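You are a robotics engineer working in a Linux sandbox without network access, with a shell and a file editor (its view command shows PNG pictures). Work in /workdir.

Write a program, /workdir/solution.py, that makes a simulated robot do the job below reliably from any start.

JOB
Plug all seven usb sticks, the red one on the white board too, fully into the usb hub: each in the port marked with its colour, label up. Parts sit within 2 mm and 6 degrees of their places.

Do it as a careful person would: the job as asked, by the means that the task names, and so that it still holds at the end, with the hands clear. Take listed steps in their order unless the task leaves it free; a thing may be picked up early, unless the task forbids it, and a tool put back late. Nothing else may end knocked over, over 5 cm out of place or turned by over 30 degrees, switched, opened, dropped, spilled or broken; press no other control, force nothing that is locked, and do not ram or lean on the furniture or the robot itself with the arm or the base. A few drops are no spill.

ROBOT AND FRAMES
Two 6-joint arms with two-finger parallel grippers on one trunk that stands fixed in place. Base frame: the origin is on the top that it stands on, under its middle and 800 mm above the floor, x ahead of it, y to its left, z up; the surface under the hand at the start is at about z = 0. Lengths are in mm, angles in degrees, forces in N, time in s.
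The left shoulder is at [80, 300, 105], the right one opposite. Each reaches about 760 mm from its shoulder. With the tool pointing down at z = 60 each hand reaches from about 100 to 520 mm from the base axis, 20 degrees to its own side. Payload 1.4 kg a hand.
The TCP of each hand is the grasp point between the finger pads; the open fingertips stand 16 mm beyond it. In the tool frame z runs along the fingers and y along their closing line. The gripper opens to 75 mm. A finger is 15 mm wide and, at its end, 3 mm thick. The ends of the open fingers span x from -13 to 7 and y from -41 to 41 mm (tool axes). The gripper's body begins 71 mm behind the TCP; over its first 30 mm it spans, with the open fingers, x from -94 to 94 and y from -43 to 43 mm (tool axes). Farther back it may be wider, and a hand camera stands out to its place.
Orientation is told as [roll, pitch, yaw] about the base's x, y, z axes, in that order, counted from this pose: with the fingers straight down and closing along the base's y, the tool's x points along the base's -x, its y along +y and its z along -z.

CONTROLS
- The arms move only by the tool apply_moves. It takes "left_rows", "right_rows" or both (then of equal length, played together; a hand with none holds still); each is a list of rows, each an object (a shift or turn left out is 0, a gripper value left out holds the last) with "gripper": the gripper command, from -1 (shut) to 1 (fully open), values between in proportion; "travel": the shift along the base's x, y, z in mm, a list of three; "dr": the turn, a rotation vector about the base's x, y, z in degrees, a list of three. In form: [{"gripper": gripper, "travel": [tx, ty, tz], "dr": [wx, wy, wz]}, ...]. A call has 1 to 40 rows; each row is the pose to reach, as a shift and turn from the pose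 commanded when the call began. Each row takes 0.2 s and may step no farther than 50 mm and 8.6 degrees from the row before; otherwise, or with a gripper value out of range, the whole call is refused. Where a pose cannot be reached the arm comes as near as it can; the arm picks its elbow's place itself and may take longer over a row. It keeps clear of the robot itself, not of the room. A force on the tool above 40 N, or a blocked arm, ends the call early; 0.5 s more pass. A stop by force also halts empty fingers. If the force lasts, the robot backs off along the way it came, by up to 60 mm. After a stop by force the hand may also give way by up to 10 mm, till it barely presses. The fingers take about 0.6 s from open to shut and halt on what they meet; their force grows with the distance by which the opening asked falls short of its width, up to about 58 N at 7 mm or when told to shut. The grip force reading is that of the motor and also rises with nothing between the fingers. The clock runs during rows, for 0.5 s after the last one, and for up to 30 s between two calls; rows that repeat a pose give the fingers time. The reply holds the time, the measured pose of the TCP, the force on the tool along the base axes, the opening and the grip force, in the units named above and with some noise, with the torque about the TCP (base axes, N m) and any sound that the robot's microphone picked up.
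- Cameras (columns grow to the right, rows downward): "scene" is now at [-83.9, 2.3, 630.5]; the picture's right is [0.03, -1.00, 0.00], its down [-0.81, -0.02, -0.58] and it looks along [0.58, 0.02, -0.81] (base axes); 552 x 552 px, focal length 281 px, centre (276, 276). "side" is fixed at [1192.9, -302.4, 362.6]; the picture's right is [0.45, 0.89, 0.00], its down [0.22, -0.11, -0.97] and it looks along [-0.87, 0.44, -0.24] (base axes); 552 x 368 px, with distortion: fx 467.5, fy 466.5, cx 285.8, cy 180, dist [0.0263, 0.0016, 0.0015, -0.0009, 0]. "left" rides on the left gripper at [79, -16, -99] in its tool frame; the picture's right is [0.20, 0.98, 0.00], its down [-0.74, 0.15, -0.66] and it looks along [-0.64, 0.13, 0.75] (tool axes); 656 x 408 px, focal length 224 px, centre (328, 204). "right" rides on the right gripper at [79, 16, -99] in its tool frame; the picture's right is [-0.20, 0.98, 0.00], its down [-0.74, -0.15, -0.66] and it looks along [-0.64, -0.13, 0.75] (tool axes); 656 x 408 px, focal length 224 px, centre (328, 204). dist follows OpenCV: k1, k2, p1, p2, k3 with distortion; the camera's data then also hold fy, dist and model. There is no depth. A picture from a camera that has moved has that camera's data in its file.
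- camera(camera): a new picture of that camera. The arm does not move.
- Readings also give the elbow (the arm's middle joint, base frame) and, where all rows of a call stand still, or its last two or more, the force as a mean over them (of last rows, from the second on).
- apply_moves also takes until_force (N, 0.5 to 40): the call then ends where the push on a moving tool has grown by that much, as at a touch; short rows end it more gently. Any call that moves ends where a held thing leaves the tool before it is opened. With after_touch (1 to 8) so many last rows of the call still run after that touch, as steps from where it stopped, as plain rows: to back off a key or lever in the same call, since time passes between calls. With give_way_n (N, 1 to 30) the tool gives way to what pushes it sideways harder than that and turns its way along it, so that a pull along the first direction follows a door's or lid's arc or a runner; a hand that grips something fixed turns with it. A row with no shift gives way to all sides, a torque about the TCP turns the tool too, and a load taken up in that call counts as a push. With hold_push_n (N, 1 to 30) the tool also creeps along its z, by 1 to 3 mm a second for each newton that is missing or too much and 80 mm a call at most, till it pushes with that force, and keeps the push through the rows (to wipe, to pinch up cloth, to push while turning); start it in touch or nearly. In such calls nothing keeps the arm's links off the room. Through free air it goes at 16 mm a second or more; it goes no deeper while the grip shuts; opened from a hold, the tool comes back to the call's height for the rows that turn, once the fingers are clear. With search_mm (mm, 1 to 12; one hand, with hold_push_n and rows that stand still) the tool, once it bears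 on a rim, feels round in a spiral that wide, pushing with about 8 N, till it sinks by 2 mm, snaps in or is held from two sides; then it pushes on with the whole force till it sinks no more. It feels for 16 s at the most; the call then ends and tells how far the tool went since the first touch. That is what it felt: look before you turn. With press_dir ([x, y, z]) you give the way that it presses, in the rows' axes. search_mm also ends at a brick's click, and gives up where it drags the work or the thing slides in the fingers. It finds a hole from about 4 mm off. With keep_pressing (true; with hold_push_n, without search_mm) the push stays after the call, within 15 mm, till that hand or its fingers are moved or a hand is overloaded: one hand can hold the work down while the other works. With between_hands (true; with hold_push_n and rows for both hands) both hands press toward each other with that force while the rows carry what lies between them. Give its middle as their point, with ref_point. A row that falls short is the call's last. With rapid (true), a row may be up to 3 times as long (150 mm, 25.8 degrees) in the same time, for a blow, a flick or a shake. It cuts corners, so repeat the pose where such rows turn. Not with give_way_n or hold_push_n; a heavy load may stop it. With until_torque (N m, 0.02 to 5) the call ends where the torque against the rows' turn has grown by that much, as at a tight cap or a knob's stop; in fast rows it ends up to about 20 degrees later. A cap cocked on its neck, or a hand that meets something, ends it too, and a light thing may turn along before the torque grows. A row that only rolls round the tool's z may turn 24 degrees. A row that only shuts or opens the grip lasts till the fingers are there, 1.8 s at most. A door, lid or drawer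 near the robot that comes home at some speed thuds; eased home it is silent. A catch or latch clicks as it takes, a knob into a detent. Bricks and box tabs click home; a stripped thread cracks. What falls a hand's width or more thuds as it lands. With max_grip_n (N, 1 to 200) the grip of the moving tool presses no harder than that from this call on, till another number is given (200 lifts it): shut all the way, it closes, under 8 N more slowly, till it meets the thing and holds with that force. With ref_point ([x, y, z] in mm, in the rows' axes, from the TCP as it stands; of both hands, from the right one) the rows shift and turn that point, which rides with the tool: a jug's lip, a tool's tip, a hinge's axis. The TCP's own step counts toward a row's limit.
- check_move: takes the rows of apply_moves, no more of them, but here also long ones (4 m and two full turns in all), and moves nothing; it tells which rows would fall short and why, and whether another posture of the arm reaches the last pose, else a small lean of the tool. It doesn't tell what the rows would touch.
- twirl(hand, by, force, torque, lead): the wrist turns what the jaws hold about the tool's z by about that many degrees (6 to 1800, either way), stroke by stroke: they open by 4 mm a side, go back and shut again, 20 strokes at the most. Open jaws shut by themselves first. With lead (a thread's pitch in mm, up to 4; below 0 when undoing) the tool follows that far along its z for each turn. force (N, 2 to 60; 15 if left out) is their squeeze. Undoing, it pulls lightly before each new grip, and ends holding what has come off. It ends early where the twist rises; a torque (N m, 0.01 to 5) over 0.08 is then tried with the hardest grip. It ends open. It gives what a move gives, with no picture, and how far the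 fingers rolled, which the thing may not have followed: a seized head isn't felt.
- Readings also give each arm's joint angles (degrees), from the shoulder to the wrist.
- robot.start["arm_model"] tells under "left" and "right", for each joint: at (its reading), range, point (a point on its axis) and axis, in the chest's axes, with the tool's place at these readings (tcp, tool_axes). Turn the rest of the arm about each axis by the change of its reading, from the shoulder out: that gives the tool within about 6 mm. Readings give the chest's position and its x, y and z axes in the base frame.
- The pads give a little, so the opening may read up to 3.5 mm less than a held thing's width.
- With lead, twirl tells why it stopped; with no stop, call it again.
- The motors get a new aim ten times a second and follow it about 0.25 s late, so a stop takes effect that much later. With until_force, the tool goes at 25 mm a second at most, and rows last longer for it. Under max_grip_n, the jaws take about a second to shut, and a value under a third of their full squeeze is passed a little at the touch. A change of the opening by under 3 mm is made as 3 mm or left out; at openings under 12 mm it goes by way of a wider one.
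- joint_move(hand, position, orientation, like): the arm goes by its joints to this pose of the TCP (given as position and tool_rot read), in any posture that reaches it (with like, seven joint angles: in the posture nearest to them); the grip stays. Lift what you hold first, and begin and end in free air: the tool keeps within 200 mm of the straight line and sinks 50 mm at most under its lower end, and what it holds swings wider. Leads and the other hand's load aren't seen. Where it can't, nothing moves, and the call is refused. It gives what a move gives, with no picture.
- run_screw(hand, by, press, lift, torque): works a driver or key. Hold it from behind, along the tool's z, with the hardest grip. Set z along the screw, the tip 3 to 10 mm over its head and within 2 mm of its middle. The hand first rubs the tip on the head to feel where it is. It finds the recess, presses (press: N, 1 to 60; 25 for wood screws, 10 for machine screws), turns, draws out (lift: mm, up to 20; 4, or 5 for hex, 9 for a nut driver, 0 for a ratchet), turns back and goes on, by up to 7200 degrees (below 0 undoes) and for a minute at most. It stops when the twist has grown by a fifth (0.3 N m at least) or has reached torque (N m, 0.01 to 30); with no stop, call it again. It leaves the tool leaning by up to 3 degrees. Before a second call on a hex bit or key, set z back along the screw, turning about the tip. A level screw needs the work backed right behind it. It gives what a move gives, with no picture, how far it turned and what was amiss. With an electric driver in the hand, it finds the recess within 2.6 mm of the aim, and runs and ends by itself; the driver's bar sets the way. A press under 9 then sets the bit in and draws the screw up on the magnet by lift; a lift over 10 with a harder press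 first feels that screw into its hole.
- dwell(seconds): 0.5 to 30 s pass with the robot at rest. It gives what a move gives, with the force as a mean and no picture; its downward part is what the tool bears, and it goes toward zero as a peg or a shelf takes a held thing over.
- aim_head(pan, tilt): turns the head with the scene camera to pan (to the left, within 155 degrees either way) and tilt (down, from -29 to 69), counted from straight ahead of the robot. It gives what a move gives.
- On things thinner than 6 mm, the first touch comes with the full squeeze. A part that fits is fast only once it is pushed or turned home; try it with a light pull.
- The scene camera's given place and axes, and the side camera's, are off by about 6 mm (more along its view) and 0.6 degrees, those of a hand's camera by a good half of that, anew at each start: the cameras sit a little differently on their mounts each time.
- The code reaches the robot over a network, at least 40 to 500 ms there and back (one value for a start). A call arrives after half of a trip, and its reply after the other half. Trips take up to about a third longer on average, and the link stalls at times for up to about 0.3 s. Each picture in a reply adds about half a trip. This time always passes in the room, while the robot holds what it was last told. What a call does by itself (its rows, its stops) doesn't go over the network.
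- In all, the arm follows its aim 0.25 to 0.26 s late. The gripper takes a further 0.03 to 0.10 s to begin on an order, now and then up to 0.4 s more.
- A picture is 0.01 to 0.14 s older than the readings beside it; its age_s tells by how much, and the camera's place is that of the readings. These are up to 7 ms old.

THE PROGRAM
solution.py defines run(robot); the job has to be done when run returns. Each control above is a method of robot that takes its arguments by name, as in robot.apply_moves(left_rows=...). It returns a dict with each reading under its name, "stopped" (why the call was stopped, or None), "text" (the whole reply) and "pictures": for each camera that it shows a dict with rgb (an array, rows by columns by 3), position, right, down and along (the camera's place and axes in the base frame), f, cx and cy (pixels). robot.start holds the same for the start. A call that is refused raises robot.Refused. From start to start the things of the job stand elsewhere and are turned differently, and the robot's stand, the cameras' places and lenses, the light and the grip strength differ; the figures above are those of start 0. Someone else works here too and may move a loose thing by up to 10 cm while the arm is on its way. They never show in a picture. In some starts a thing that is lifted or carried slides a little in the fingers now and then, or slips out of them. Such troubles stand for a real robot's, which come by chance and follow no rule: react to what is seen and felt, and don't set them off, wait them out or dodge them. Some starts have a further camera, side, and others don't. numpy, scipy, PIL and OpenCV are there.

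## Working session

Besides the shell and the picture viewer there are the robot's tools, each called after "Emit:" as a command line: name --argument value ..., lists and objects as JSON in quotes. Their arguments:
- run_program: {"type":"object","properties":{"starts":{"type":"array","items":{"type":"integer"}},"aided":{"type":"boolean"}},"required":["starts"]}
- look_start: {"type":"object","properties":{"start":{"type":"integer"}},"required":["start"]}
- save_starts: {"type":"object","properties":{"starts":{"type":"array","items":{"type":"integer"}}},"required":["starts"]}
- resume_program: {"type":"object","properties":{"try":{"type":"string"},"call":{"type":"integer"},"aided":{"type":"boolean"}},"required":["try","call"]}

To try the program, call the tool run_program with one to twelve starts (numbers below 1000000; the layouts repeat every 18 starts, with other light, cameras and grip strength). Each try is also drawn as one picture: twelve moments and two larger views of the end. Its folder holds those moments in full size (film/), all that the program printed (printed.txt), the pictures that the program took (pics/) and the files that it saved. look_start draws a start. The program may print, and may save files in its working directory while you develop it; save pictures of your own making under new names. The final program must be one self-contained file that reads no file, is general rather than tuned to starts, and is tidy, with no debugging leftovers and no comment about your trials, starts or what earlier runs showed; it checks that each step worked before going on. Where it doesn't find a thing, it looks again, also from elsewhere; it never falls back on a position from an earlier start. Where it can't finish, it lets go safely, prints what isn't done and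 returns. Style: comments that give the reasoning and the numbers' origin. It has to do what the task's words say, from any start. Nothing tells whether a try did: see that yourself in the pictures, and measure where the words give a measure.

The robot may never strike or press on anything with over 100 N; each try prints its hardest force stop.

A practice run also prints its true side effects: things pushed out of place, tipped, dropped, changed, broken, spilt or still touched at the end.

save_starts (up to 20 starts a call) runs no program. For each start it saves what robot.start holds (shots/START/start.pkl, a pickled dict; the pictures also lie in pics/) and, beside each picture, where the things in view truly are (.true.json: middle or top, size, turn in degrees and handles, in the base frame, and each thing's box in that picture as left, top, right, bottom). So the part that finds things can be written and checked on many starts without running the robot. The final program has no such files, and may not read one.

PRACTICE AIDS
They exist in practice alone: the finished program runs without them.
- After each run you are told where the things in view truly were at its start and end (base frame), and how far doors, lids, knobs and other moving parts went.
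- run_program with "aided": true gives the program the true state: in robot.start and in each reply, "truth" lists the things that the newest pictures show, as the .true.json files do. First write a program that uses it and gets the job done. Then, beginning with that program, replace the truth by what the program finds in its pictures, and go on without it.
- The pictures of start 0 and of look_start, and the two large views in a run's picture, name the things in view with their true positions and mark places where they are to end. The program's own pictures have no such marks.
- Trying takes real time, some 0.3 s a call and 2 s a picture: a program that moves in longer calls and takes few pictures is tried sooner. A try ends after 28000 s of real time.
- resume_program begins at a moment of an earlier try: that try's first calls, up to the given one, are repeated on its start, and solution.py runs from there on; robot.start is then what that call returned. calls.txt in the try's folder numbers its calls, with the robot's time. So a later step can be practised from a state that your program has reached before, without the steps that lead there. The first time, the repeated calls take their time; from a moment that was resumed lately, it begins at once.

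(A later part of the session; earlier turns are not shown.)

```bash
cd /workdir; cat dev/p0.py dev/p1.py
```

```text
"""Plugs seven usb sticks into the ports of their colour."""
import contextlib
import copy
import itertools
import re

import cv2
import numpy as np
from scipy.optimize import least_squares, linear_sum_assignment
from scipy.spatial.transform import Rotation
from scipy.special import ndtr

COLOURS = ("red", "white", "green", "orange", "black", "yellow", "blue")
# Print colours as sRGB, read off the labels and scaled so that white is 1.
TINT = {"red": (0.88, 0.12, 0.12), "white": (1.0, 1.0, 1.0), "green": (0.13, 0.58, 0.22),
        "orange": (0.98, 0.47, 0.11), "black": (0.15, 0.15, 0.16), "yellow": (0.98, 0.77, 0.12),
        "blue": (0.13, 0.29, 0.77)}

# Hub frame: on the table under the middle port, x into the hub, z up. All sizes come from
# a bundle adjustment of hand camera pictures.
PORT_PITCH = 46.0
PORT_Z = 23.0
HUB_SIZE = (51.0, 320.0, 46.0)

# Stick frame: middle of the body's front face, x toward the plug, z toward the label.
BODY_LENGTH = 43.5
BODY_HALF_WIDTH = 9.35
BODY_HALF_HEIGHT = 4.0
PLUG_LENGTH = 13.5
PLUG_HALF_WIDTH = 5.95
PLUG_HALF_HEIGHT = 1.9
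LABEL_X = -17.4
EDGE_RISE = 2 * (BODY_HALF_WIDTH - BODY_HALF_HEIGHT)  # how much taller a stick is on its edge
STICK_MIDDLE = (PLUG_LENGTH - BODY_LENGTH) / 2

# One finger in the tool frame as (x, distance outward from its pad, z), measured in the hands'
# own pictures. It is a thin blade that widens toward -x like a wedge.
TIP = np.array([2.0, 0.0, 14.3])
BLADE = np.array([(7, 0, 14.3), (7, 2.3, 14.3), (-3.5, 0, 14.3), (-3.5, 2.4, 14.3),
                  (6, 0, -12), (6, 8.2, -12), (-28.5, 0, -12), (-28.5, 3, -12)])
SHANK = np.array([*BLADE[4:], (10, 23, -55), (10, 23, -78), (10, 0, -78), (-50, 0, -38), (-50, 12, -50),
                  (-75, 0, -78)])
# ---------------------------------------------------------------------------- geometry

FINGERS_DOWN = np.diag([-1.0, 1.0, -1.0])


def frame(position=(0, 0, 0), roll=0.0, pitch=0.0, yaw=0.0):
    T = np.eye(4)
    T[:3, :3] = Rotation.from_euler("xyz", (roll, pitch, yaw), degrees=True).as_matrix()
    T[:3, 3] = position
    return T


def tool_frame(position, roll=0.0, pitch=0.0, yaw=0.0):
    T = frame(position, roll, pitch, yaw)
    T[:3, :3] = T[:3, :3] @ FINGERS_DOWN
    return T


def inv(T):
    out = np.eye(4)
    out[:3, :3] = T[:3, :3].T
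    out[:3, 3] = -T[:3, :3].T @ T[:3, 3]
    return out


def carry(T, points):
    return np.asarray(points, float) @ T[:3, :3].T + T[:3, 3]


def nudge(x):
    """The frame for a shift (mm) and a rotation vector (degrees)."""
    T = np.eye(4)
    T[:3, :3] = cv2.Rodrigues(np.radians(np.asarray(x[3:6], float)))[0]
    T[:3, 3] = x[:3]
    return T


def turn_of(R):
    return Rotation.from_matrix(R[:3, :3]).as_rotvec(degrees=True)


def offset(T):
    """The inverse of nudge."""
    return np.r_[T[:3, 3], turn_of(T)]


def gap(goal, now):
    """Shift and turn along the base axes that lead from one pose to another."""
    return np.r_[goal[:3, 3] - now[:3, 3], turn_of(goal[:3, :3] @ now[:3, :3].T)]


def moved(T, step):
    """The inverse of gap."""
    out = nudge(np.r_[0, 0, 0, step[3:]]) @ T
    out[:3, 3] = T[:3, 3] + step[:3]
    return out


def heading(T):
    return float(np.degrees(np.arctan2(T[1, 0], T[0, 0])))


def wrap(angle):
    return (angle + 180.0) % 360.0 - 180.0


def raised(T, dz):
    return frame((0, 0, dz)) @ T


def back(T, distance):
    """A tool pose, drawn back along the fingers."""
    return T @ frame((0, 0, -distance))


def fingers(shape, opening):
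    """The corners of a finger part for both fingers, in the tool frame."""
    half = shape + (0, opening / 2, 0)
    return half, half * (1, -1, 1)


def carry_each(T, points):
    """carry for a stack of frames."""
    return points @ T[..., :3, :3].swapaxes(-1, -2) + T[..., None, :3, 3]


class Chain:
    """An arm's joints, from the model that the robot gives at the start. All methods take stacks."""

    def __init__(self, model, chest):
        self.used = [i for i, axis in enumerate(model["axis"]) if np.any(axis)]
        self.at = np.array(model["at"])[self.used]
        self.low, self.high = np.array(model["range"], float)[self.used].T
        # The elbow is straight at a reading of 14 degrees; the arm is kept from snapping through.
        self.low[2] = 20
        axes = np.array(model["axis"])[self.used]
        self.axes = axes / np.linalg.norm(axes, axis=1, keepdims=True)
        self.points = np.array(model["point"])[self.used] + chest
        self.tool = frame(np.array(model["tcp"]) + chest)
        self.tool[:3, :3] = Rotation.from_matrix(np.array(model["tool_axes"]).T).as_matrix()
        self.cross = np.array([np.cross(np.eye(3), axis) for axis in self.axes])
        self.foot = self.points[0, :2]

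    def forward(self, q):
        """The tool's pose, and a point and the direction of each joint's axis."""
        angles = np.radians(q - self.at)[..., None, None]
        turns = np.eye(3) + np.sin(angles) * self.cross + (1 - np.cos(angles)) * (self.cross @ self.cross)
        links = np.zeros((*turns.shape[:-2], 4, 4))
        links[..., :3, :3], links[..., 3, 3] = turns, 1
        links[..., :3, 3] = self.points - (turns @ self.points[..., None])[..., 0]
        for i in range(1, 6):
            links[..., i, :, :] = links[..., i - 1, :, :] @ links[..., i, :, :]
        points, axes = ((links[..., :3, :3] @ v[..., None])[..., 0] for v in (self.points, self.axes))
        return links[..., 5, :, :] @ self.tool, points + links[..., :3, 3], axes

    def weight_torques(self, q):
        """Torques (N m) of the links' weights, with masses (kg) usual for an arm of this size."""
        _, points, axes = self.forward(q)
        torques = np.zeros(np.shape(q))
        for last, ends, mass in ((1, [1, 2], 1.5), (2, [2, 3], 1.0), (3, [4], 0.45), (5, [5], 0.9)):
            arm = (points[..., ends, :].mean(-2, keepdims=True) - points) / 1000
            torques += 9.81 * mass * (axes[..., 1] * arm[..., 0] - axes[..., 0] * arm[..., 1]) * (np.arange(6) <= last)
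        return torques

    def first_guess(self, T):
        """The starting posture, swung toward the tool pose T."""
        wrist = carry_each(T, np.array([(-44, 0, -170)]))[..., 0, :2] - self.foot
        bearing = np.degrees(np.arctan2(wrist[..., 1], wrist[..., 0]))
        yaw = np.degrees(np.arctan2(-T[..., 1, 0], -T[..., 0, 0]))
        q = np.tile(self.at, (*bearing.shape, 1))
        q[..., 0], q[..., 5] = bearing * self.axes[0, 2], wrap(yaw - bearing) * np.sign(self.axes[5, 2])
        return q

    def solve(self, T, q, bend=lambda q: 0, margin=0.0):
        """The joint angles from q on that come nearest to T, and the miss in mm or degrees.

        bend(q) is what the true angles have over q. The joints keep margin degrees from their limits.
        """
        low, high = self.low + margin, self.high - margin
        q = np.clip(np.broadcast_to(q, (*T.shape[:-2], 6)), low, high)
        for _ in range(18):
            now, points, axes = self.forward(q + bend(q))
            turn = np.degrees(np.cross(now[..., :3, :3], T[..., :3, :3], axis=-2).sum(-1) / 2)
            miss = np.concatenate([T[..., :3, 3] - now[..., :3, 3], turn], -1)
            size = np.linalg.norm(miss, axis=-1)
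            if size.max() < 0.02:
                break
            J = np.concatenate([np.radians(np.cross(axes, now[..., None, :3, 3] - points)), axes], -1)
            pull = (J @ miss[..., None])[..., 0]
            J[((q <= low) & (pull < 0)) | ((q >= high) & (pull > 0))] = 0
            damping = (0.001 + 0.01 * size)[..., None, None] * np.eye(6)
            step = np.linalg.solve(J @ J.swapaxes(-1, -2) + damping, J @ miss[..., None])[..., 0]
            q = np.clip(q + step / np.maximum(1, np.abs(step).max(-1, keepdims=True) / 25), low, high)
        return q, size
```

```bash
cd /workdir; cat dev/p6.py
```

```text
# ---------------------------------------------------------------------------- the job

# Where a hand looks out over its half of the table: bearing, radius and turn as in Hand.at_station.
LOOKOUTS = ((10, 400, 10), (0, 260, -100), (-20, 300, 10), (-40, 260, -90), (-60, 300, 10))
# A plug slides in freely for 5 mm, resists from there on, and snaps home from about 8 mm.
SEATED = 11.2
UP = np.array([0.0, 0.0, 1.0])


class Lost(Trouble):
    """A stick is not where it was thought to be."""


class Moved(Trouble):
    """A stick was moved while the hand came down to it."""


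def lying(S):
    return stick_at(middle_of(S), heading(S))


def recognise(view, S, kind, turn, least):
    """The pose of a stick that lies at the height of S, within 13 pixels and turn degrees of it, or None."""
    guesses = [inv(view.pose) @ stick_at(middle_of(S), heading(S) + k * turn) for k in (-1, 0, 1)]
    score, T = max((match_stick(view, T, kind, 13, True) for T in guesses), key=lambda match: match[0])
    fit = fit_stick(view, T, kind, at_known_distance(T, (5, 5, 5, 0.7, 0.7, 4))) if score > least else None
    keep("inspect", view, colour=kind, S=S, fit=fit)  # DEV
    note("  inspect", kind, round(score, 2), fit and (round(fit[2], 2), offset(inv(S) @ view.pose @ fit[0]).round(1)), quiet=True)  # DEV
    if fit is None:
        return None
    found = lying(view.pose @ fit[0])
    return along_sight(found, view.pose[:3, 3], UP, S[2, 3] - found[2, 3])


def confirm(view, S, kind, score):
    """The exact pose of something that looks like a stick by the given score, or None if it is none."""
    fit = fit_stick(view, inv(view.pose) @ S, kind, within((8, 8, 1 if S[2, 3] > 35 else 4, 1, 1, 6)))
    note("  spot", kind, round(score, 2), middle_of(S).round(), round(heading(S)), fit and (round(fit[1], 2), round(fit[2], 2), colour_of(view, fit[0], kind), round(match_stick(view, fit[0], kind, 2, True)[0], 2)), quiet=True)  # DEV
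    if fit is None or colour_of(view, fit[0], kind) != kind:
        return None
    close = match_stick(view, fit[0], kind, 2, True)[0]
    if kind.startswith("white"):
        # Shadows and the hub's labels can look like this stick, but they lack its dark marks.
        sure = fit[1] > 0.35 and close > 0.5
    elif kind in COLOURS:
        sure = fit[2] < 0.65 and (score > 0.62 or close > 0.7)
    else:
        sure = fit[2] < 0.85 and max(score, close) > 0.62
    return lying(view.pose @ fit[0]) if sure else None


def tip_in(port, S):
    """Where the tip of the plug is in a port's frame."""
    return (inv(port) @ S @ PLUG_TIP)[:3, 3]


def pitched(S, x, pitch):
    """A stick's pose, pitched about the point x of its axis."""
    return S @ frame((x, 0, 0), pitch=pitch) @ frame((-x, 0, 0))


class Job:
    def __init__(self, robot):
        self.robot = robot
        self.hands = [Hand(robot, side) for side in ("left", "right")]
        self.hands[0].partner, self.hands[1].partner = self.hands[::-1]
        # sticks holds the poses as far as known; depths holds those sticks that were let go in their ports.
        self.sticks, self.depths, self.leads, self.views = {}, {}, {}, []
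        self.surveys, self.searches = 0, dict.fromkeys(COLOURS, 0)
        # What each stick may look like, the likeliest kind first, and where the label of one on its edge faces.
        self.kinds, self.label_sides = {colour: [colour] for colour in COLOURS}, {}

    def scene(self):
        picture = self.robot.camera(camera="scene")["pictures"]["scene"]
        return View(picture, camera_pose(picture))

    def others(self, colour):
        return [S for name, S in self.sticks.items() if name != colour]

    def doubt_side(self, colour):
        """After a fall or a push, a stick may lie any way up."""
        self.kinds[colour] = [colour + face + stand for stand in ("", ON_EDGE) for face in ("", UNDERSIDE)]
        self.label_sides[colour] = np.zeros(3)

    def goal(self, colour):
        kind = self.kinds[colour][0]
        return "flat" if ON_EDGE in kind else "over" if UNDERSIDE in kind else colour

    def seated(self, colour):
        return self.depths.get(colour, 0) > SEATED

    def measure_hub(self):
        found = find_hub(self.scene())
        for pan, tilt in ((0, 55), (20, 50), (-20, 50), (0, 68)):
            if found is None:
                for hand in self.hands:
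                    hand.park()
                self.robot.aim_head(pan=pan, tilt=tilt)
                found = find_hub(self.scene())
        if found is None:
            raise Trouble("the hub was not found")
        self.hub = HubSurvey(self.hands, *found)
        for hand in self.hands:
            if not (self.hub.calibrate(hand) or self.hub.calibrate(hand)):
                raise Trouble(f"the {hand.side} hand's camera does not make out the hub")
        self.planner = Planner(self.hub)

    # ------------------------------------------------------------------------ finding sticks

    def survey(self):
        """Pictures of the whole table, each time from somewhat different places."""
        shift = (0, 9, -9)[self.surveys % 3]
        self.surveys += 1
        for hand in self.hands:
            hand.park()
        self.views, self.leads = [self.scene()], {}
        for hand in self.hands:
            for bearing, radius, turn in LOOKOUTS:
                with contextlib.suppress(Trouble):
                    # Nearly shut fingers hide least.
                    hand.travel(hand.at_station(bearing + shift, radius + shift, 135, -5, turn), 20)
                    self.views.append(hand.look())
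            hand.park()
        for view in self.views: keep("survey", view)  # DEV

    def plugged_corners(self):
        return [carry(self.sticks[colour], stick_corners(1.5)) for colour in self.depths]

    def past_hub(self, view):
        """A view for things on the table, which the hub and the sticks in it may partly hide."""
        return view.without([self.hub.corners, *self.plugged_corners()], 1)

    def leads_for(self, colour):
        """The places where the survey shows something like this stick, likeliest first."""
        if colour not in self.leads:
            found = []
            for view, kind in itertools.product(self.views, self.kinds[colour]):
                camera, low, likes = view.pose[:3, 3], self.past_hub(view), []
                for x, y in itertools.product((130, 370, 610), (-330, -90, 150, 390)):
                    # The white board, 13 mm thick, lies far out on the left.
                    centre = np.array([x, y, 17 if x > 500 and y > 0 else 4])
                    # Beyond 5.5 mm a pixel a stick is only a speck.
                    if np.sum((camera - centre) ** 2) / (view.f * camera[2]) < 5.5:
                        likes += find_sticks(low, kind, centre, 125)
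                # Later on a stick may also have fallen onto the hub.
                for y in (-85, 85) * (self.surveys > 1):
                    likes += [(score, S) for score, S in find_sticks(view, kind, carry(self.hub.pose, (25, y, ON_HUB)), 90)
                              if score > 0.66 and self.hub.is_under(S)]
                # Without its label the white stick is like many a patch of light.
                found += [(score - 0.2 * kind.startswith("white "), S) for score, S in likes]
            groups = []
            for score, S in sorted(found, key=lambda entry: -entry[0]):
                group = next((g for g in groups if np.linalg.norm(middle_of(g[1]) - middle_of(S)) < 35), None)
                if group is None:
                    groups.append(group := [0.0, S])
                group[0] += max(0.0, score - 0.4) ** 2
            groups.sort(key=lambda g: -g[0])
            self.leads[colour] = [S for weight, S in groups[:3] if weight > max(0.03, 0.25 * groups[0][0])]
            note("leads", colour, [(round(w, 2), *middle_of(S)[:2].round().tolist(), round(heading(S))) for w, S in groups[:3]], quiet=True)  # DEV
        return self.leads[colour]

    def search(self, colour):
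        """The next place to look for a stick; where none is left, the table is surveyed anew."""
        if not self.leads_for(colour) and self.searches[colour] < 3:
            self.searches[colour] += 1
            if self.searches[colour] > 1:
                self.doubt_side(colour)
            self.survey()
        if not self.leads_for(colour):
            raise Lost("it is nowhere to be seen")
        return self.leads[colour].pop(0)

    def spot(self, hand, colour):
        """Finds a stick from 70 mm above where it should be; it may have been moved by 100 mm."""
        view, middle = hand.look(), middle_of(self.sticks[colour])
        keep("spot", view, colour=self.kinds[colour][0], S=self.sticks[colour])  # DEV
        kinds = self.kinds[colour]
        if middle[2] > 35 and (kinds[0] == colour or len(kinds) == 1):
            # Among the hub's labels only the pattern on a stick's own top is sure to stand out.
            found = recognise(view, self.sticks[colour], kinds[0], 8, 0.48)
            if found is not None:
                del kinds[1:]
                return found
        low = self.past_hub(view)
        likes = [(score, S, kind) for kind in kinds
                 for score, S in (*find_sticks(low, kind, (*middle[:2], middle[2] if middle[2] < 35 else 4), 125),
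                                  *find_sticks(view, kind, (*middle[:2], ON_HUB), 125))
                 if score > 0.52 and (S[2, 3] < 35 or self.hub.is_under(S))]
        # A label is the surest sign. A stick on the table can be taken for one on the hub, so the level counts too.
        likes.sort(key=lambda like: (like[2] != colour, 0.15 * (abs(like[1][2, 3] - middle[2]) > 20) - like[0]))
        for score, S, kind in likes:
            found = confirm(low if S[2, 3] < 35 else view, S, kind, score)
            if found is not None:
                self.kinds[colour] = [kind] + [other for other in kinds if colour != kind != other]
                if ON_EDGE in kind:
                    # The farther to its side the camera is, the surer it tells the two faces apart.
                    aside = carry(inv(found), view.pose[:3, 3])[1] * found[:3, 1]
                    self.label_sides[colour] += -aside if UNDERSIDE in kind else aside
                return found
        raise Lost("it is not where it seemed to be")

    def inspect(self, hand, colour):
        """The pose of the stick that lies just below the fingertips, and the camera's place."""
        view, S = hand.look(), self.sticks[colour]
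        camera = view.pose[:3, 3]
        if S[2, 3] > 35:
            S = along_sight(S, camera, UP, ON_HUB - S[2, 3])
        else:
            view = self.past_hub(view)
        found = recognise(view, S, self.kinds[colour][0], 4, 0.38)
        if found is None:
            raise Moved("it is no longer under the hand")
        return found, camera

    def see_hub(self, view, S):
        """The hub's pose as it shows behind a stick at S. Between the two, the arm's errors cancel."""
        view = view.without([carry(S, stick_corners(1.5)), *self.plugged_corners()], 2)
        seen = fit_hub(view, inv(view.pose) @ self.hub.pose, self.hub.marks, 16)
        note("    hub", seen and (round(seen[2], 1), (carry(view.pose @ seen[0] @ inv(self.hub.pose), S[:3, 3]) - S[:3, 3]).round(1), turn_of(view.pose @ seen[0] @ inv(self.hub.pose)).round(1)), quiet=True)  # DEV
        return self.hub.pose if seen is None else view.pose @ seen[0]

    def see_load(self, hand, colour, grip):
        """Checks that the stick is still held and measures how. Returns the view and the hub's pose."""
        # In a rolled grip the fingers come 0.1 mm closer for each degree that the stick rolls on.
        if not (hand.width - 0.65 if grip.roll else grip.widths[0]) < hand.opening < grip.widths[1]:
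            raise Trouble("the stick has slipped")
        view, S, kind = hand.look(), hand.pose @ hand.held, self.kinds[colour][0]
        prior = inv(view.pose) @ S
        # The pads keep the stick from rolling, but in a rolled grip it tips by a few degrees as it is lifted.
        fit = fit_stick(view, prior, kind, at_known_distance(prior, (2, 1.5, 2, 0.1, 4 if grip.roll else 1, 1.5)))
        # A stick that slides in the fingers also turns between the pads. That is believed only if it fits clearly better.
        score, T = max((match_stick(view, pitched(prior, grip.pose[0, 3], pitch), kind, 12, True) for pitch in (0, -12, 12)),
                       key=lambda match: match[0])
        slid = None  # DEV
        if score > 0.45 and np.abs(gap(T, prior)).max() > 1.5:
            slid = fit_stick(view, T, kind, at_known_distance(prior, (5, 2, 5, 0.1, 8, 2)), prior)
            if slid is not None and slid[2] < (0.75 if fit is None else fit[2] - 0.05):
                fit = slid
        keep("load", view, colour=kind, S=S, fit=fit, held=hand.held)  # DEV
        note("  load", colour, round(score, 2), slid and (round(slid[2], 2), fit is slid), fit and (round(fit[2], 2), offset(inv(prior) @ fit[0]).round(1)), quiet=fit is None or fit is not slid)  # DEV
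        if fit is not None:
            hand.held = inv(hand.pose) @ view.pose @ fit[0]
        return view, self.see_hub(view, hand.pose @ hand.held)

    def see_depth(self, view, port, colour):
        """How deep a stick is in its port, or None if it is not there."""
        port = inv(view.pose) @ port
        # A plug that is only part way in may hang.
        guesses = [pitched(on_axis(port, depth), PLUG_LENGTH - depth, pitch) for depth in (4, 7, 10, 13)
                   for pitch in ((0,) if depth > 10 else (0, -8, -16))]
        matches = [match_stick(view, T, colour, 2, True) for T in guesses]
        best = int(np.argmax([score for score, _ in matches]))
        fit = fit_stick(view, matches[best][1], colour, within((3, 0.4, 0.3, 1, 1.5, 1)), guesses[best])
        keep("depth", view, colour=colour, S=view.pose @ guesses[best], fit=fit)  # DEV
        note("  depth", colour, round(matches[best][0], 2), best, fit and (round(fit[2], 2), offset(inv(port) @ fit[0] @ PLUG_TIP).round(1)), quiet=True)  # DEV
        return tip_in(port, fit[0])[0] if fit is not None and matches[best][0] > 0.3 else None

    # ------------------------------------------------------------------------ handling sticks

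    def approach(self, colour):
        """Brings a hand over a stick, set for its next carry, and returns that carry."""
        ready = None
        for attempt in range(5):
            guess, goal, others = self.sticks[colour], self.goal(colour), self.others(colour)
            if goal == "flat":
                step = self.planner.plan_drag(guess, others, ready, self.label_sides[colour])
            else:
                step = self.planner.plan(guess, goal, others, ready) or self.planner.plan_drag(guess, others, ready)
            if step is None:
                raise Lost("there is no way to take it to its port")
            hand, grip = step[:2]
            over = back(guess @ grip.pose, 70)
< truncated lines 275-294 >
...           rise = (carry(hand.pose, TIP) - carry(S @ grip.pose, TIP))[2]
            note("  ground", press, round(rise, 1), "z", round(S[2, 3] + rise, 1), hand.force, quiet=True)  # DEV
            if rise > 2.5 - press:
                hand.follow(hand.line(raised(S @ grip.pose, rise + 3)))
                return rise
        raise Trouble("the fingers find no ground")

    def grasp(self, hand, grip, S, press):
        """Goes down to a stick, press mm beyond touching what it lies on, and shuts gently on it."""
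        hand.glide(raised(S @ grip.pose, -press), 8)
        # The fingers centre and straighten the stick; the other errors of the hold remain.
        error = offset(inv(S @ grip.pose) @ hand.pose)
        # A sudden squeeze would twist the stick out of a steeply rolled grip.
        hand.close((5, 13, 20, 27, 36) if abs(grip.roll) > 32 else (5, 15, 200))
        note("  grasp", error.round(1), hand.opening, hand.force, quiet=True)  # DEV
        if not grip.widths[0] < hand.opening < grip.widths[1]:
            raise Trouble(f"the fingers shut to {hand.opening} mm")
        hand.held, hand.width = inv(grip.pose @ nudge(error * (1, 0, 1, 0, 1, 0))), hand.opening

    def pick_up(self, hand, colour, grip):
        for _ in range(3):
            guess = self.sticks[colour]
            hand.settle(back(guess @ grip.pose, 24))
            S, camera = self.inspect(hand, colour)
            self.sticks[colour] = S
            if np.abs(gap(S, guess)).max() < 5:
                break
        if S[2, 3] < 35:
            S = self.sticks[colour] = along_sight(S, camera, UP, self.feel_ground(hand, grip, S))
        self.grasp(hand, grip, S, 0 if grip.roll else 1)
        del self.kinds[colour][1:]
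        hand.follow(hand.line(raised(hand.pose, 15), 6))

    def put_down(self, hand, colour, grip, place):
        hand.travel(raised(place @ inv(hand.held), 20))
        hand.settle(raised(place @ inv(hand.held), 12))
        hub = self.see_load(hand, colour, grip)[1]
        self.set_down(hand, grip, hub @ inv(self.hub.pose) @ place)
        self.sticks[colour] = place

    def turn_over(self, hand, colour, grip):
        """Rolls a stick that is held by its ends onto its long side, and with a second stroke onto its back."""
        S = self.sticks[colour]
        self.doubt_side(colour)
        for stroke in range(2):
            if stroke:
                hand.travel(back(S @ grip.pose, 24), grip.opening)
                hand.settle(back(S @ grip.pose, 12))
                self.grasp(hand, grip, S, 0)
            end = S @ grip.stroke
            hand.travel(raised(end @ inv(hand.held), 20))
            hand.settle(raised(end @ inv(hand.held), 10))
            self.set_down(hand, grip, raised(end, -1.5))
            keep("turn", hand.look(), colour=colour, S=S)  # DEV

    def drag(self, hand, colour, poke, shift):
        """Pulls a stick along or over, under shut fingertips that press on its top with some 4 N."""
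        S = raised(self.sticks[colour], EDGE_RISE * (self.goal(colour) == "flat"))
        hand.settle(raised(S @ poke.pose, 14))
        top = raised(S @ poke.pose, self.feel_ground(hand, poke, S) - 4)
        hand.glide(top, 6)
        self.sticks[colour] = frame(shift) @ self.sticks[colour]
        self.doubt_side(colour)
        hand.creep(hand.line(frame(shift) @ top, 4))
        self.let_go(hand, poke)

    def set_down(self, hand, grip, S):
        hand.glide(raised(S @ inv(hand.held), -1.5), 5)
        note("  set", gap(S @ inv(hand.held), hand.pose).round(1), hand.force, quiet=True)  # DEV
        self.let_go(hand, grip)

    def let_go(self, hand, grip):
        hand.open(grip.release)
        hand.creep(hand.line(back(hand.true_pose(hand.aim), 24), 6))

    def press(self, hand, grip, port, steps):
        """Leads the held plug's tip through steps of (depth, y, z, push in N, shake) at a port."""
        steps = np.array(steps, float)
        sticks = np.array([grip.at_port(port, *step[:3]) for step in steps])
        q = hand.joints_for(sticks @ inv(hand.held), hand.q)[0]
        hand.creep(q + hand.lead(q, port[:3, 3], steps[:, 3:4] * port[:3, 0]) + steps[:, 4:] * SHAKE)

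    def touch_face(self, hand, colour, grip, port, beside):
        """Rests the plug's tip on the hub, half beside the mouth. Returns the port's pose.

        The touch tells the stick's distance from the camera, which the picture alone does not.
        """
        self.press(hand, grip, port, [(depth, beside, 0, push, (-1) ** k) for k, (depth, push) in enumerate(
            ((-4, 0), (-2, 0), (0, 0), (1, 0), (2, 0.5), (2, 1), (2, 1.5), (2, 2), (2, 2)))] + [(2, beside, 0, 2, 0)])
        view, hub = self.see_load(hand, colour, grip)
        port, S = hub @ self.hub.port(colour), hand.pose @ hand.held
        T = inv(view.pose) @ along_sight(S, view.pose[:3, 3], port[:3, 0], -tip_in(port, S)[0])
        fit = fit_stick(view, T, colour, within((0.15, 1, 2, 0.1, 2 if grip.roll else 1, 1)))
        hand.held = inv(hand.pose) @ view.pose @ (T if fit is None else fit[0])
        note("  touch", colour, tip_in(port, S).round(1), offset(inv(port) @ hand.pose @ hand.held @ PLUG_TIP).round(1), "grip", offset(grip.pose @ hand.held).round(1), hand.force, quiet=True)  # DEV
        return port

    def enter(self, hand, colour, grip):
        """Works the plug into the mouth of its port, and returns the port's pose.

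        The mouth takes the plug from about 1 mm off, and friction keeps the arm from being so
        exact. So the tip is rubbed to and fro over the mouth under a push of 2 N.
        """
        port = self.hub.pose @ self.hub.port(colour)
        # The arm has more room on the side away from its foot.
        side = np.sign(port[1, 3] - hand.chain.foot[1])
        hand.travel(raised(grip.at_port(port, -7), 40) @ inv(hand.held))
        port = self.see_load(hand, colour, grip)[1] @ self.hub.port(colour)
        hand.creep(hand.line(grip.at_port(port, -8, 3 * side) @ inv(hand.held), 10))
        for attempt in range(4):
            hand.settle(grip.at_port(port, -5, 5 * side) @ inv(hand.held), tolerance=1.5)
            port = self.touch_face(hand, colour, grip, port, 5 * side)
            k = np.arange(31 + 15 * attempt)
            across = side * (5 + attempt / 2) * np.cos(k * np.pi / 3)
            upward = (3.5 + attempt / 2) * np.sin(2 * np.pi * k / k[-1])
            rub = [(2, y, z, 1.3 + attempt / 3, 0.7 * (-1) ** i) for i, (y, z) in enumerate(zip(across, upward))]
            self.press(hand, grip, port, rub + [(3, 0, 0, 3, shake) for shake in (1, -1, 1, -1, 0)])
            held, felt = hand.held, tip_in(port, hand.pose @ hand.held)
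            seen = tip_in(self.see_load(hand, colour, grip)[1] @ self.hub.port(colour), hand.pose @ hand.held)
            hand.held = held
            note("  swept", colour, felt.round(1), seen.round(1), hand.force, quiet=attempt < 2)  # DEV
            if felt[0] + seen[0] < 2 * 2.3 or np.abs(seen[1:]).max() > 4.5:
                self.press(hand, grip, port, [(depth, 0, 0, 0, (-1) ** depth) for depth in range(1, -7, -1)])
                # A plug that does not come away from the hub is in the mouth after all.
                note("  drawn back", tip_in(port, hand.pose @ held).round(1), quiet=True)  # DEV
                if felt[0] < 1.5 or tip_in(port, hand.pose @ held)[0] < -2.5:
                    continue
            # Plug and port are now in line, so the plug's place is the best measure of the port's.
            return port @ frame(felt * (0, 1, 1))
        raise Trouble("the plug does not find the port")

    def push_home(self, hand, colour, grip, port, pushes):
        """Pushes the plug in, with one force after the other till it feels home, and lets go."""
        depth = 8 if grip.part_way else PLUG_LENGTH
        for push in pushes:
            # Push and release share a call: an arm that ends a call far behind its aim counts as blocked.
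            forces = np.r_[np.linspace(2, push, 10), [push] * 5, np.linspace(push, 0, 12)]
            first = max(5, tip_in(port, hand.pose @ hand.held)[0]) + 2
            try:
                self.press(hand, grip, port, [(min(first + 2 * k, depth), 0, 0, force, (-1) ** k * (force > 0))
                                              for k, force in enumerate(forces)])
            except Trouble as trouble:
                note("   !! push", trouble)  # DEV
                self.press(hand, grip, port, [(tip_in(port, hand.pose @ hand.held)[0], 0, 0, 0, shake) for shake in (1, -1, 0)])
            felt = tip_in(port, hand.pose @ hand.held)[0]
            note("  pushed", colour, push, tip_in(port, hand.pose @ hand.held).round(1), hand.force, quiet=True)  # DEV
            # Once the push is off, the motors tell 10 to 12 mm for a plug that is home.
            if felt > 9.7:
                break
        if felt < 5:
            raise Trouble("the plug does not go in far enough to stay")
        self.depths[colour], self.sticks[colour] = 5, self.hub.pose @ self.hub.port(colour)
        self.let_go(hand, grip)

    def check_port(self, hand, colour):
        """Looks how deep a stick that was let go sits in its port. Returns the port's pose as seen."""
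        view = hand.look()
        port = self.see_hub(view, self.sticks[colour]) @ self.hub.port(colour)
        depth = self.see_depth(view, port, colour)
        note(colour, "in", depth and round(depth, 1), hand.side, quiet=(depth or 0) > SEATED)  # DEV
        if depth is None:
            del self.depths[colour]
            self.doubt_side(colour)
            self.sticks[colour] = raised(on_axis(self.sticks[colour], -15), 4 - PORT_Z)
        else:
            self.depths[colour] = depth
        return port

    def push_again(self, colour):
        """Takes hold of a stick that is only part way in its port, and pushes it home."""
        port = self.hub.pose @ self.hub.port(colour)
        hand, grip = self.planner.way_to_port(colour, self.others(colour), self.depths[colour])
        hand.partner.park()
        hand.travel(back(on_axis(port, self.depths[colour]) @ grip.pose, 45), grip.release)
        hand.settle(back(on_axis(port, self.depths[colour]) @ grip.pose, 24))
        port = self.check_port(hand, colour)
        if colour in self.depths and not self.seated(colour):
            try:
                self.grasp(hand, grip, on_axis(port, self.depths[colour]), 1)
                self.push_home(hand, colour, grip, port, (PUSH + 2,))
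            except Trouble:
                self.let_go(hand, grip)
            self.planner.doubt((colour, "again"), hand, grip, 0.3)
            self.check_port(hand, colour)

    def recover(self, hand, colour, grip):
        """After trouble: a stick that is still held goes back where it was taken from."""
        if colour in self.depths or hand.held is None:
            self.let_go(hand, grip)
            return
        if hand.opening < 5:
            # It fell out on the way, so most likely it lies below the hand.
            self.sticks[colour], self.leads[colour] = stick_at((*hand.pose[:2, 3], 4), heading(hand.pose @ hand.held)), []
            self.doubt_side(colour)
            self.let_go(hand, grip)
            with contextlib.suppress(Lost):
                self.sticks[colour] = self.spot(hand, colour)
            return
        port, place = self.hub.pose @ self.hub.port(colour), self.sticks[colour]
        if np.linalg.norm(tip_in(port, hand.pose @ hand.held)) < 15:
            self.press(hand, grip, port, [(-8, 0, 0, force, 0) for force in (0, -1.5, -3, -1.5, 0)])
        hand.travel(raised(place @ inv(hand.held), 15))
        # The trouble may have shifted it in the fingers.
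        with contextlib.suppress(Trouble):
            self.see_load(hand, colour, grip)
        self.doubt_side(colour)
        self.set_down(hand, grip, place)

    def carry_on(self, colour):
        """One carry of a stick toward its port."""
        hand, grip, start, place, pose = self.approach(colour)
        note(colour, hand.side, grip.name, "to", place, quiet=True)  # DEV
        try:
            if place == "aside":
                self.drag(hand, colour, grip, pose)
                return
            self.pick_up(hand, colour, grip)
            if place == colour:
                port = self.enter(hand, colour, grip)
                self.push_home(hand, colour, grip, port, (PUSH / 2,) if grip.part_way else (PUSH, PUSH + 2))
                self.check_port(hand, colour)
            elif place == "over":
                self.turn_over(hand, colour, grip)
            else:
                self.put_down(hand, colour, grip, pose)
        except Trouble as trouble:
            note("!!", colour, hand.side, grip.name, place, str(trouble)[:110])  # DEV
            if not isinstance(trouble, Moved):
                self.planner.doubt(start if hand.held is None else place, hand, grip, 0.6)
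            self.recover(hand, colour, grip)

    def plug(self, colour):
        for _ in range(12):
            if self.seated(colour):
                return
            try:
                if colour in self.depths:
                    self.push_again(colour)
                else:
                    if colour not in self.sticks:
                        self.sticks[colour] = self.search(colour)
                    self.carry_on(colour)
            except Lost as trouble:
                note("!! lost", colour, trouble)  # DEV
                if self.sticks.pop(colour, frame())[2, 3] > 35:
                    self.doubt_side(colour)
            except Trouble as trouble:
                note("!! trouble", colour, str(trouble)[:110])  # DEV

    def run(self):
        self.measure_hub()
        self.survey()
        for colour in COLOURS:
            if self.leads_for(colour):
                self.sticks[colour] = self.leads[colour].pop(0)

        def under_ports(colour):
            x, y, _ = carry(inv(self.hub.pose), middle_of(self.sticks.get(colour, frame((1000, 0, 0)))))
            return -120 < x < 0 and abs(y) < HUB_SIZE[1] / 2 + 40

        # Sticks that lie in front of the hub go first, before plugged ones stand out over them.
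        for colour in sorted(self.hub.order, key=under_ports, reverse=True):
            self.plug(colour)
        self.planner.doubts.clear()
        for colour in self.hub.order:
            self.plug(colour)


def run(robot):
    robot = Recorder(robot)  # DEV
    job = Job(robot)
    try:
        job.run()
    except Trouble as trouble:
        print("Stopped:", trouble)
    except BaseException:  # DEV
        robot.save(); raise  # DEV
    for hand in job.hands:
        with contextlib.suppress(Trouble):
            hand.park()
    missing = [colour for colour in COLOURS if not job.seated(colour)]
    print("Not plugged in: " + ", ".join(missing) if missing else "All seven sticks are plugged in.")
    print({c[:2]: round(float(d), 1) for c, d in job.depths.items()})  # DEV
    robot.save()  # DEV
```

```bash
cd /workdir; cat dev/p5.py
```

```text
# ---------------------------------------------------------------------------- planning

PUSH = 18.0  # N; these plugs are home at about 14
ON_HUB = HUB_SIZE[2] + 4.25  # height of the middle of a stick that lies on the hub
# Things in the way are blocks: a frame, three half sizes and a radius by which the outline is widened.
TABLE = frame((0, 0, -100)), (2000, 2000, 100), 0
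# The trunk's foot, clamp and post as the hand cameras show them, with 5 mm to spare.
TRUNK = [(frame(), (0, 0, height), radius) for radius, height in ((65, 45), (52, 80), (30, 600))]
# The plates that the arms stand on.
PLATES = [(frame((60, y, 0)), (36, 100, 21), 0) for y in (300, -300)]
STICK_AXIS = np.array([(x, 0, 0) for x in (-BODY_LENGTH, STICK_MIDDLE, PLUG_LENGTH)])


def hand_points(opening):
    """Points along the edges of both fingers and of the gripper's body, and on the camera."""
    roots = np.array([(10, 0, -55), (10, 23, -55), (-50, 0, -38), (-50, 12, -38)])
    fronts = np.array([(-92, 0, -47), (-92, 23, -47)])
    edges = [np.linspace(a, b, 8).reshape(-1, 3) for a, b in ((BLADE[:4], BLADE[4:]), (BLADE[4:], roots), (roots[2:], fronts))]
    body = [(-94, y, z) for y in (-43, -14, 14, 43) for z in (-71, -101)]
    return np.vstack([*fingers(np.vstack(edges), opening), body, (94, -25, -85), (94, 0, -85), (94, 25, -85)])


def clearance(poses, points, blocks):
    """How far the points of a body keep from some blocks, for a stack of its poses."""
    def distance(beyond):
        return np.linalg.norm(np.maximum(beyond, 0), axis=-1) + np.minimum(beyond.max(-1), 0)

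    least = np.full(poses.shape[:-2], np.inf)
    for T, half, radius in blocks:
        beyond = np.abs(carry_each(inv(T) @ poses, points)) - half
        outline = distance(beyond[..., :2]) - radius
        least = np.minimum(least, distance(np.stack([outline, beyond[..., 2]], -1)).min(-1))
    return least


def stick_block(S):
    return S @ frame((STICK_MIDDLE, 0, 0)), ((BODY_LENGTH + PLUG_LENGTH) / 2, BODY_HALF_WIDTH, BODY_HALF_HEIGHT), 0


def above_table(S):
    """Far from the hub an arm's heights can be 10 mm off, but no stick lies below the table."""
    return raised(S, max(0, BODY_HALF_HEIGHT - S[2, 3]))


def place_name(S):
    return tuple(np.round(np.r_[middle_of(S)[:2], heading(S)] / 15))


class Grip:
    """A way to hold a stick; pose is the tool's pose in the stick's frame.

    At turn 0 the fingers' wedges point toward the plug, at 180 toward the tail, and at 90 either
    way the fingers close on the stick's ends. A rolled grip pinches two opposite long edges of
    the body, which friction holds up to about 45 degrees. It lets the wrist stand aside where
    a port lies close in front of the arm's foot. Where even the fingers have no room there, they
    hold the stick some mm farther ahead, and may then get it only part way in. A stick that lies
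    close to an arm's foot is taken by whichever end is farther from it.

    A grip's use is to carry, only to push on a stick that is in its port, or to turn one over.
    """

    def __init__(self, turn, pitch, roll=0, ahead=0, use="carry"):
        self.roll, self.endwise, self.use = roll, abs(turn) == 90, use
        self.part_way = roll != 0 and ahead > 0 and pitch > -20
        self.opening, self.release = (75, 70) if self.endwise else (30, 27) if roll else (40, 28)
        self.widths = (50, 60) if self.endwise else (16, 23)
        # At turn 0 the hold is just so far back that the wedges stay off the hub's upper edge.
        x = STICK_MIDDLE if self.endwise else -17 if turn else np.clip(-34 - pitch / 2 - abs(roll) / 5, -37, -31)
        # The fingertips' rounded ends touch the ground 1.5 mm before their outlines would.
        depth = 2 + 0.13 * abs(roll) - 1.5 * (use == "push") if roll else BODY_HALF_HEIGHT - 1.25
        tool = tool_frame((0, 0, 0), 0, pitch, turn)
        pad = carry(tool, TIP - (pitch / 10, 0, 0))
        tool[:3, 3] = x + ahead - pad[0], -pad[1], -depth - carry(tool, BLADE)[:, 2].min()
        self.pose = frame(roll=roll) @ tool
        # A stroke stands a flat stick on its long side. The hand can swing no farther without
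        # meeting the hub with its wedges at one end or the table with its camera at the other.
        self.stroke = on_edge(frame(), 84 * np.sign(turn))
        self.cost = (abs(pitch + 8) / 80 + abs(roll) / 40 + max(0, abs(roll) - 32) / 10 * (use == "carry")
                     + abs(ahead) / 20 + 0.6 * self.endwise)
        self.name = (turn, pitch, roll) + (ahead,) * bool(ahead)  # DEV

    def at_port(self, port, depth, y=0, z=0):
        """The pose to bring the stick to, for its plug's tip at a point of a port's frame.

        The first 5 mm of a port have play. Till then a steeply rolled hand also swings the stick's
        tail aside and up, which gains as much room for the camera as 8 more degrees of roll would.
        Where the tail would come down on an arm's foot, it is swung the more the farther out it is.
        """
        tight = self.roll != 0 and clearance(on_axis(port, -8), STICK_AXIS, PLATES) < 10
        share = np.clip((10 - depth) / 5, 0, 1) * (tight or abs(self.roll) > 28)
        swing = 6 * share + 2 * max(0, -depth) * tight
        return port @ frame((depth, y, z), 0, 4 * share, swing * np.sign(self.roll)) @ inv(PLUG_TIP)


class Poke:
    """The shut fingertips set on a stick's top at x, to drag it. In the planning it stands for a grip."""

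    opening = release = roll = 0

    def __init__(self, x, turn, roll, pitch):
        self.pose = frame(yaw=turn) @ tool_frame((0, 0, 0), roll, pitch)
        self.pose[:2, 3] = (x, 0) - carry(self.pose, TIP - (pitch / 10, 0, 0))[:2]
        self.pose[2, 3] = BODY_HALF_HEIGHT - carry(self.pose, fingers(BLADE, 0))[..., 2].min()
        self.cost = (abs(roll) + abs(pitch + 8)) / 80 + abs(x + 20) / 40
        self.name = ("poke", x, turn, roll, pitch)  # DEV


GRIPS = ([Grip(turn, pitch) for turn in (0, 180, 90, -90) for pitch in (18, 6, -8, -18, -28, -36, -42)]
         + [Grip(turn, pitch, 0, ahead) for turn, ahead in ((0, 15), (0, 29), (180, 9), (180, -16)) for pitch in (27, 18, 6, -8)]
         + [Grip(0, pitch, side * roll) for side in (1, -1) for roll in (16, 24) for pitch in (-14, -7, 0, 6)]
         + [Grip(0, pitch, 24, ahead) for pitch, ahead in ((-21, 8), (-14, 8), (-14, 11))]
         # Steep grips roll to the left, where the lower finger can pass the hub's end.
         + [Grip(0, pitch, 31) for pitch in (-14, -7, 0)]
         + [Grip(0, pitch, roll, -1) for roll in (-31, -33.5, -36, -38.5, -41, -44) for pitch in (0, 3, 6)]
         + [Grip(0, pitch, roll, -4, "push") for roll in (-31, -36, -41, -46) for pitch in (0, 4)]
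         + [Grip(turn, 28, use="turn") for turn in (90, -90)])
POKES = [Poke(x, turn, *lean) for x in (-36, -20, -4) for turn in range(0, 360, 30)
         for lean in ((0, -8), (0, 18), (0, -35), (25, 0), (-25, 0), (45, 0), (-45, 0))]


class Planner:
    """Finds the cheapest series of carries that takes a stick to its port.

    No one grip serves for every stick, and neither arm reaches everywhere, so a stick may be
    put down on the hub's top, a place known to be clear, and taken again another way. Costs
    count in carries; a row of them holds one for each hand and grip.
    """

    def __init__(self, hub):
        self.hub = hub
        self.ways = [(hand, grip) for hand in hub.hands for grip in GRIPS]
        self.doubts, self.reachable = {}, set()
        self.hub_block = hub.pose @ frame((HUB_SIZE[0] / 2, 0, 0)), (HUB_SIZE[0] / 2, HUB_SIZE[1] / 2, HUB_SIZE[2]), 0
        ys = np.arange(-135, 136, 30)
        # The stick's weight acts about 19 mm behind its front face.
        flat = [frame((HUB_SIZE[0] / 2, y, ON_HUB), yaw=yaw) @ frame((19, 0, 0)) for y in ys for yaw in range(0, 360, 30)]
        # For a rolled grip the tail lies aslant over the front edge, so that one finger can pass below it.
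        edge = [frame((0, y - 10 * np.sign(yaw), ON_HUB), yaw=yaw) @ frame((27, 0, 0)) for y in ys for yaw in (-55, -45, 45)]
        self.places = hub.pose @ np.array(flat + edge)
        self.costs = self.reach_costs(self.places) + self.room_costs(self.places, [])
        self.costs[len(flat):] += np.tile((0.3, 0.15, 0.15), len(ys))[:, None] + self.unless(lambda grip: grip.use != "turn")

    def unless(self, test):
        """A row of costs that rules out the grips which fail a test."""
        return np.array([0 if test(grip) else np.inf for _, grip in self.ways])

    def reach_costs(self, sticks, grips=GRIPS):
        """Rows of costs for being near the limits of an arm."""
        tools, rows = sticks[:, None] @ np.array([grip.pose for grip in grips]), []
        for hand in self.hub.hands:
            q, miss = hand.joints_for(tools)
            slack = np.minimum(q - hand.chain.low, hand.chain.high - q)
            camera = (tools @ hand.mount)[..., :2, 3]
            cost = (np.maximum(0, 1 - slack / 12) ** 2).sum(-1) + [grip.cost for grip in grips]
            # The camera must keep about 100 mm from the arm's foot and 60 from the trunk.
            for centre, room in ((hand.chain.foot, 135), ((0, 0), 95)):
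                cost += np.maximum(0, room - np.linalg.norm(camera - centre, axis=-1)) / 60
            cost += np.maximum(0, -hand.outward * tools[..., 1, 3]) / 250
            # The robot judges by its readings whether the arm clears the trunk's post, and they can be 20 mm off.
            joints = hand.chain.forward(q + hand.bend(q))[1][..., 2:, :2]
            from_post = np.linalg.norm(np.linspace(joints[..., :-1, :], joints[..., 1:, :], 9), axis=-1).min((0, -1))
            rows.append(np.where((miss < 0.5) & (from_post > 68), cost + np.maximum(0, 100 - from_post) / 40, np.inf))
        return np.hstack(rows)

    def room_costs(self, sticks, others, grips=GRIPS, ported=False):
        """Rows of costs for coming near the table, the trunk, the hub and other sticks."""
        blocks, rooms = [TABLE, *TRUNK, *PLATES, self.hub_block, *map(stick_block, others)], []
        for grip in grips:
            # Level fingertips are meant to touch what the stick lies on, so they count as lifted a little.
            tools = raised(sticks @ grip.pose, 0 if ported or grip.roll else 5)
            openings = (20, grip.release) if ported else (grip.opening,)
            rooms.append(clearance(tools, np.vstack([hand_points(opening) for opening in openings]), blocks))
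        room = np.stack(rooms, -1)
        return np.tile(np.where(room > 0, np.maximum(0, 1 - room / 4.5) * 0.7, np.inf), 2)

    def sight_costs(self, S, grips=GRIPS):
        """The row of costs for the hub hiding a stick from the camera of a hand that comes down to it."""
        cameras = np.array([(back(S @ grip.pose, 50) @ hand.mount)[:3, 3] for hand in self.hub.hands for grip in grips])
        T, half, _ = self.hub_block
        lines = carry(inv(T), np.linspace(carry(S, STICK_AXIS)[:, None], cameras, 25))
        return 1.5 * (np.abs(lines) < half).all(-1).any(0).mean(0)

    def stroke_costs(self, sticks, others):
        """Rows of costs for the far end of the stroke, in the grips that turn a stick over."""
        rows = np.zeros((len(sticks), len(self.ways)))
        # Fingers that shut across the hub's top would grip the hub instead of the stick.
        across = (sticks[:, 2, 3] > 35) & (np.abs(sticks[:, :3, 0] @ self.hub.pose[:3, 0]) > 0.6)
        for k, grip in enumerate(GRIPS):
            if grip.use == "turn":
                ends = sticks @ grip.stroke
                rows[:, k::len(GRIPS)] = self.reach_costs(ends, [grip]) + self.room_costs(ends, others, [grip])
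                rows[across, k::len(GRIPS)] = np.inf
        return rows

    def source(self, S, others):
        """The name of the place where a stick lies, and its row of costs."""
        for k, place in enumerate(self.places):
            if np.linalg.norm(middle_of(place) - middle_of(S)) < 6 and abs(wrap(heading(place) - heading(S))) < 8:
                return k, self.costs[k]
        level = above_table(S)
        row = (self.reach_costs(S[None]) + self.room_costs(level[None], others))[0] + self.sight_costs(level)
        # Wide open fingers may meet something unknown; rolled ones would meet what the stick lies on.
        return place_name(S), row + [np.inf if grip.roll else 2.0 * grip.endwise for _, grip in self.ways]

    def port_costs(self, seat, others, again=False):
        """The row of costs at a port. A first push may end with the fingers on the hub, if the stick is half in."""
        home, half = self.room_costs(np.array([seat, on_axis(seat, 6.5)]), others, ported=True)
        row = self.reach_costs(seat[None])[0] + (3 * home if again else np.minimum(home, half + 0.7))
        return row + self.unless(lambda grip: not grip.endwise and grip.pose[0, 0] < 0)

    def way_to_port(self, colour, others, depth):
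        """The best hand and grip for a stick that is part way in its port."""
        seat = self.hub.pose @ self.hub.port(colour)
        row = self.port_costs(seat, others, True) + self.doubt_costs((colour, "again"), self.ways)
        for way in np.argsort(row)[:np.isfinite(row).sum()]:
            hand, grip = self.ways[way]
            if self.in_reach(hand, grip, [on_axis(seat, depth - 1), on_axis(seat, PLUG_LENGTH + 3)], PUSH):
                return hand, grip
        raise Trouble("no hand gets to the port")

    def doubt(self, place, hand, grip, cost=1.5):
        """Makes a way of holding less likely to be chosen again at a place."""
        self.doubts[place, hand, grip] = self.doubts.get((place, hand, grip), 0) + cost

    def doubt_costs(self, place, ways):
        return np.array([self.doubts.get((place, *way), 0) for way in ways])

    def plan(self, S, goal, others, ready=None):
        """The first carry as (hand, grip, from where, to where, pose there), or None if there is no way.

        The goal is the colour of a port, or "over" for a stick that has to be turned over. The other
        places are named as in source. The carry ready, for which a hand is already over the stick,
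        is preferred.
        """
        start, first = self.source(S, others)
        names, poses = [*range(len(self.places)), start, goal], [*self.places, S, S]
        rows = np.vstack([self.costs, first, self.unless(lambda grip: grip.use == "turn")])
        if goal == "over":
            rows[:-1] += self.stroke_costs(np.array(poses[:-1]), others) + self.unless(lambda grip: grip.use != "push")
        else:
            poses[-1] = self.hub.pose @ self.hub.port(goal)
            rows[-1] = self.port_costs(poses[-1], others)
            rows += self.unless(lambda grip: grip.use == "carry")
        rows[-2] -= [0.4 * (way == ready) for way in self.ways]
        for other in others:
            if other[2, 3] > 35:
                rows[:-2][np.linalg.norm(self.places[:, :3, 3] - other[:3, 3], axis=1) < 110] = np.inf
        while True:
            carries = self.cheapest(rows + [self.doubt_costs(name, self.ways) for name in names])
            if carries is None:
                return None
            # The robot's own check has the last word; the port is the likeliest to fail it.
            stops = [(node, way) for way, *nodes in carries for node in nodes if names[node] != "over"][::-1]
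            for node, way in stops:
                if (names[node], way) not in self.reachable:
                    if not (self.can_plug if names[node] == goal else self.can_take)(*self.ways[way], poses[node]):
                        note("   blocked", names[node], self.ways[way][0].side, self.ways[way][1].name, quiet=True)  # DEV
                        self.doubt(names[node], *self.ways[way], np.inf)
                        break
                    self.reachable.add((names[node], way))
            else:
                note("  plan", [(self.ways[w][0].side, self.ways[w][1].name, names[b] if b == len(names) - 1 else show(inv(self.hub.pose) @ poses[b])[[1, 5]].round().tolist()) for w, a, b in carries], quiet=True)  # DEV
                way, _, end = carries[0]
                return (*self.ways[way], start, names[end], poses[end])

    @staticmethod
    def cheapest(rows):
        """The carries (way, from, to) that lead from the last row but one to the last, five at most."""
        total, steps = np.full(len(rows), np.inf), []
        total[-2] = 0
        for _ in range(5):
            taken = total[:, None] + rows + 1
            brought = taken.min(0) + rows
            total = brought.min(1)
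            steps.append((taken.argmin(0), brought.argmin(1), total[-1]))
            total[-2:] = np.inf
        count = int(np.argmin([cost for _, _, cost in steps]))
        if not np.isfinite(steps[count][2]):
            return None
        carries, end = [], len(rows) - 1
        for origins, ways, _ in steps[count::-1]:
            carries.insert(0, (ways[end], origins[ways[end]], end))
            end = carries[0][1]
        return carries

    def plan_drag(self, S, others, ready, label_side=None):
        """A drag under the fingertips, told like a carry but with its shift for the pose, or None.

        A flat stick is dragged 60 mm toward open ground. One that stands on its edge is pulled
        over, if there is room then away from its label_side, so that the label comes up.
        """
        standing, level, start = label_side is not None, above_table(S), place_name(S)
        shifts = np.array([(S @ frame(yaw=yaw))[:3, 0] for yaw in range(0, 360, 30)]) * (25 if standing else 60)
        strokes = np.array([[frame(share * shift) @ level for share in (0, 0.5, 1)] for shift in shifts])
        # No grip gets within some 85 mm of an arm's axis, and pins stand behind the hub.
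        shunned = [*((frame((*hand.chain.foot, 0)), (0, 0, 100), 85) for hand in self.hub.hands),
                   (self.hub.pose @ frame((130, 0, 0)), (40, HUB_SIZE[1] / 2, 20), 0)]
        room = np.minimum(60, clearance(strokes, STICK_AXIS, [*TRUNK, *PLATES, self.hub_block, *shunned,
                                                             *map(stick_block, others)]))
        useful = np.abs(shifts @ S[:3, 1]) > 20 if standing else room[:, 2] > room[:, 0] + 10
        useful &= room.min(1) > min(room[0, 0], 12) - 2
        if not useful.any():
            return None
        shifts, strokes = shifts[useful], raised(strokes[useful], EDGE_RISE * standing)
        worth = 1.5 * (shifts @ label_side > 0) if standing else -room[useful, 2] / 20
        poses, ways = strokes.reshape(-1, 4, 4), [(hand, poke) for hand in self.hub.hands for poke in POKES]
        rows = (self.reach_costs(poses, POKES) + self.room_costs(poses, others, POKES)).reshape(len(shifts), 3, -1).max(1)
        rows += (worth[:, None] + self.sight_costs(level, POKES) + self.doubt_costs(start, ways)
                 - [0.4 * (way == ready) for way in ways])
        for way in np.argsort(rows.min(0))[:min(40, np.isfinite(rows.min(0)).sum())]:
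            k = rows[:, way].argmin()
            if self.in_reach(*ways[way], strokes[k][::-1]):
                note("  drag", ways[way][0].side, ways[way][1].name, shifts[k].round(), room[useful][k].round(), quiet=True)  # DEV
                return (*ways[way], start, "aside", shifts[k])
            note("   blocked", "drag", ways[way][0].side, ways[way][1].name, quiet=True)  # DEV
            self.doubt(start, *ways[way], np.inf)
        return None

    def can_take(self, hand, grip, S):
        spots = [S @ frame((x, y, 0)) for x, y in ((-3, 0), (0, 3), (0, -3), (3, 0))]
        return self.in_reach(hand, grip, spots) and (grip.use != "turn" or self.in_reach(hand, grip, spots @ grip.stroke))

    def can_plug(self, hand, grip, port):
        spots = (-7, 0), (-1, 4), (-1, -4), (PLUG_LENGTH + 3, 0)
        return self.in_reach(hand, grip, [grip.at_port(port, *spot) for spot in spots], PUSH)

    def in_reach(self, hand, grip, sticks, push=0):
        """Whether the robot gets a stick to these poses, and can then push it on or else draw the hand back."""
        tools = np.array(sticks) @ grip.pose
        path = hand.joints_for(tools)[0]
        if push:
            path = np.vstack([path, path[-1] + hand.lead(path[-1], sticks[-1][:3, 3], push * sticks[-1][:3, 0])])
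        else:
            path = np.vstack([path, hand.line(back(tools[-1], 70), start=path[-1])])
        # The other arm may be what is in the way.
        return (hand.route(tools[0], path) is not None
                or hand.partner.park() and hand.route(tools[0], path) is not None)
```

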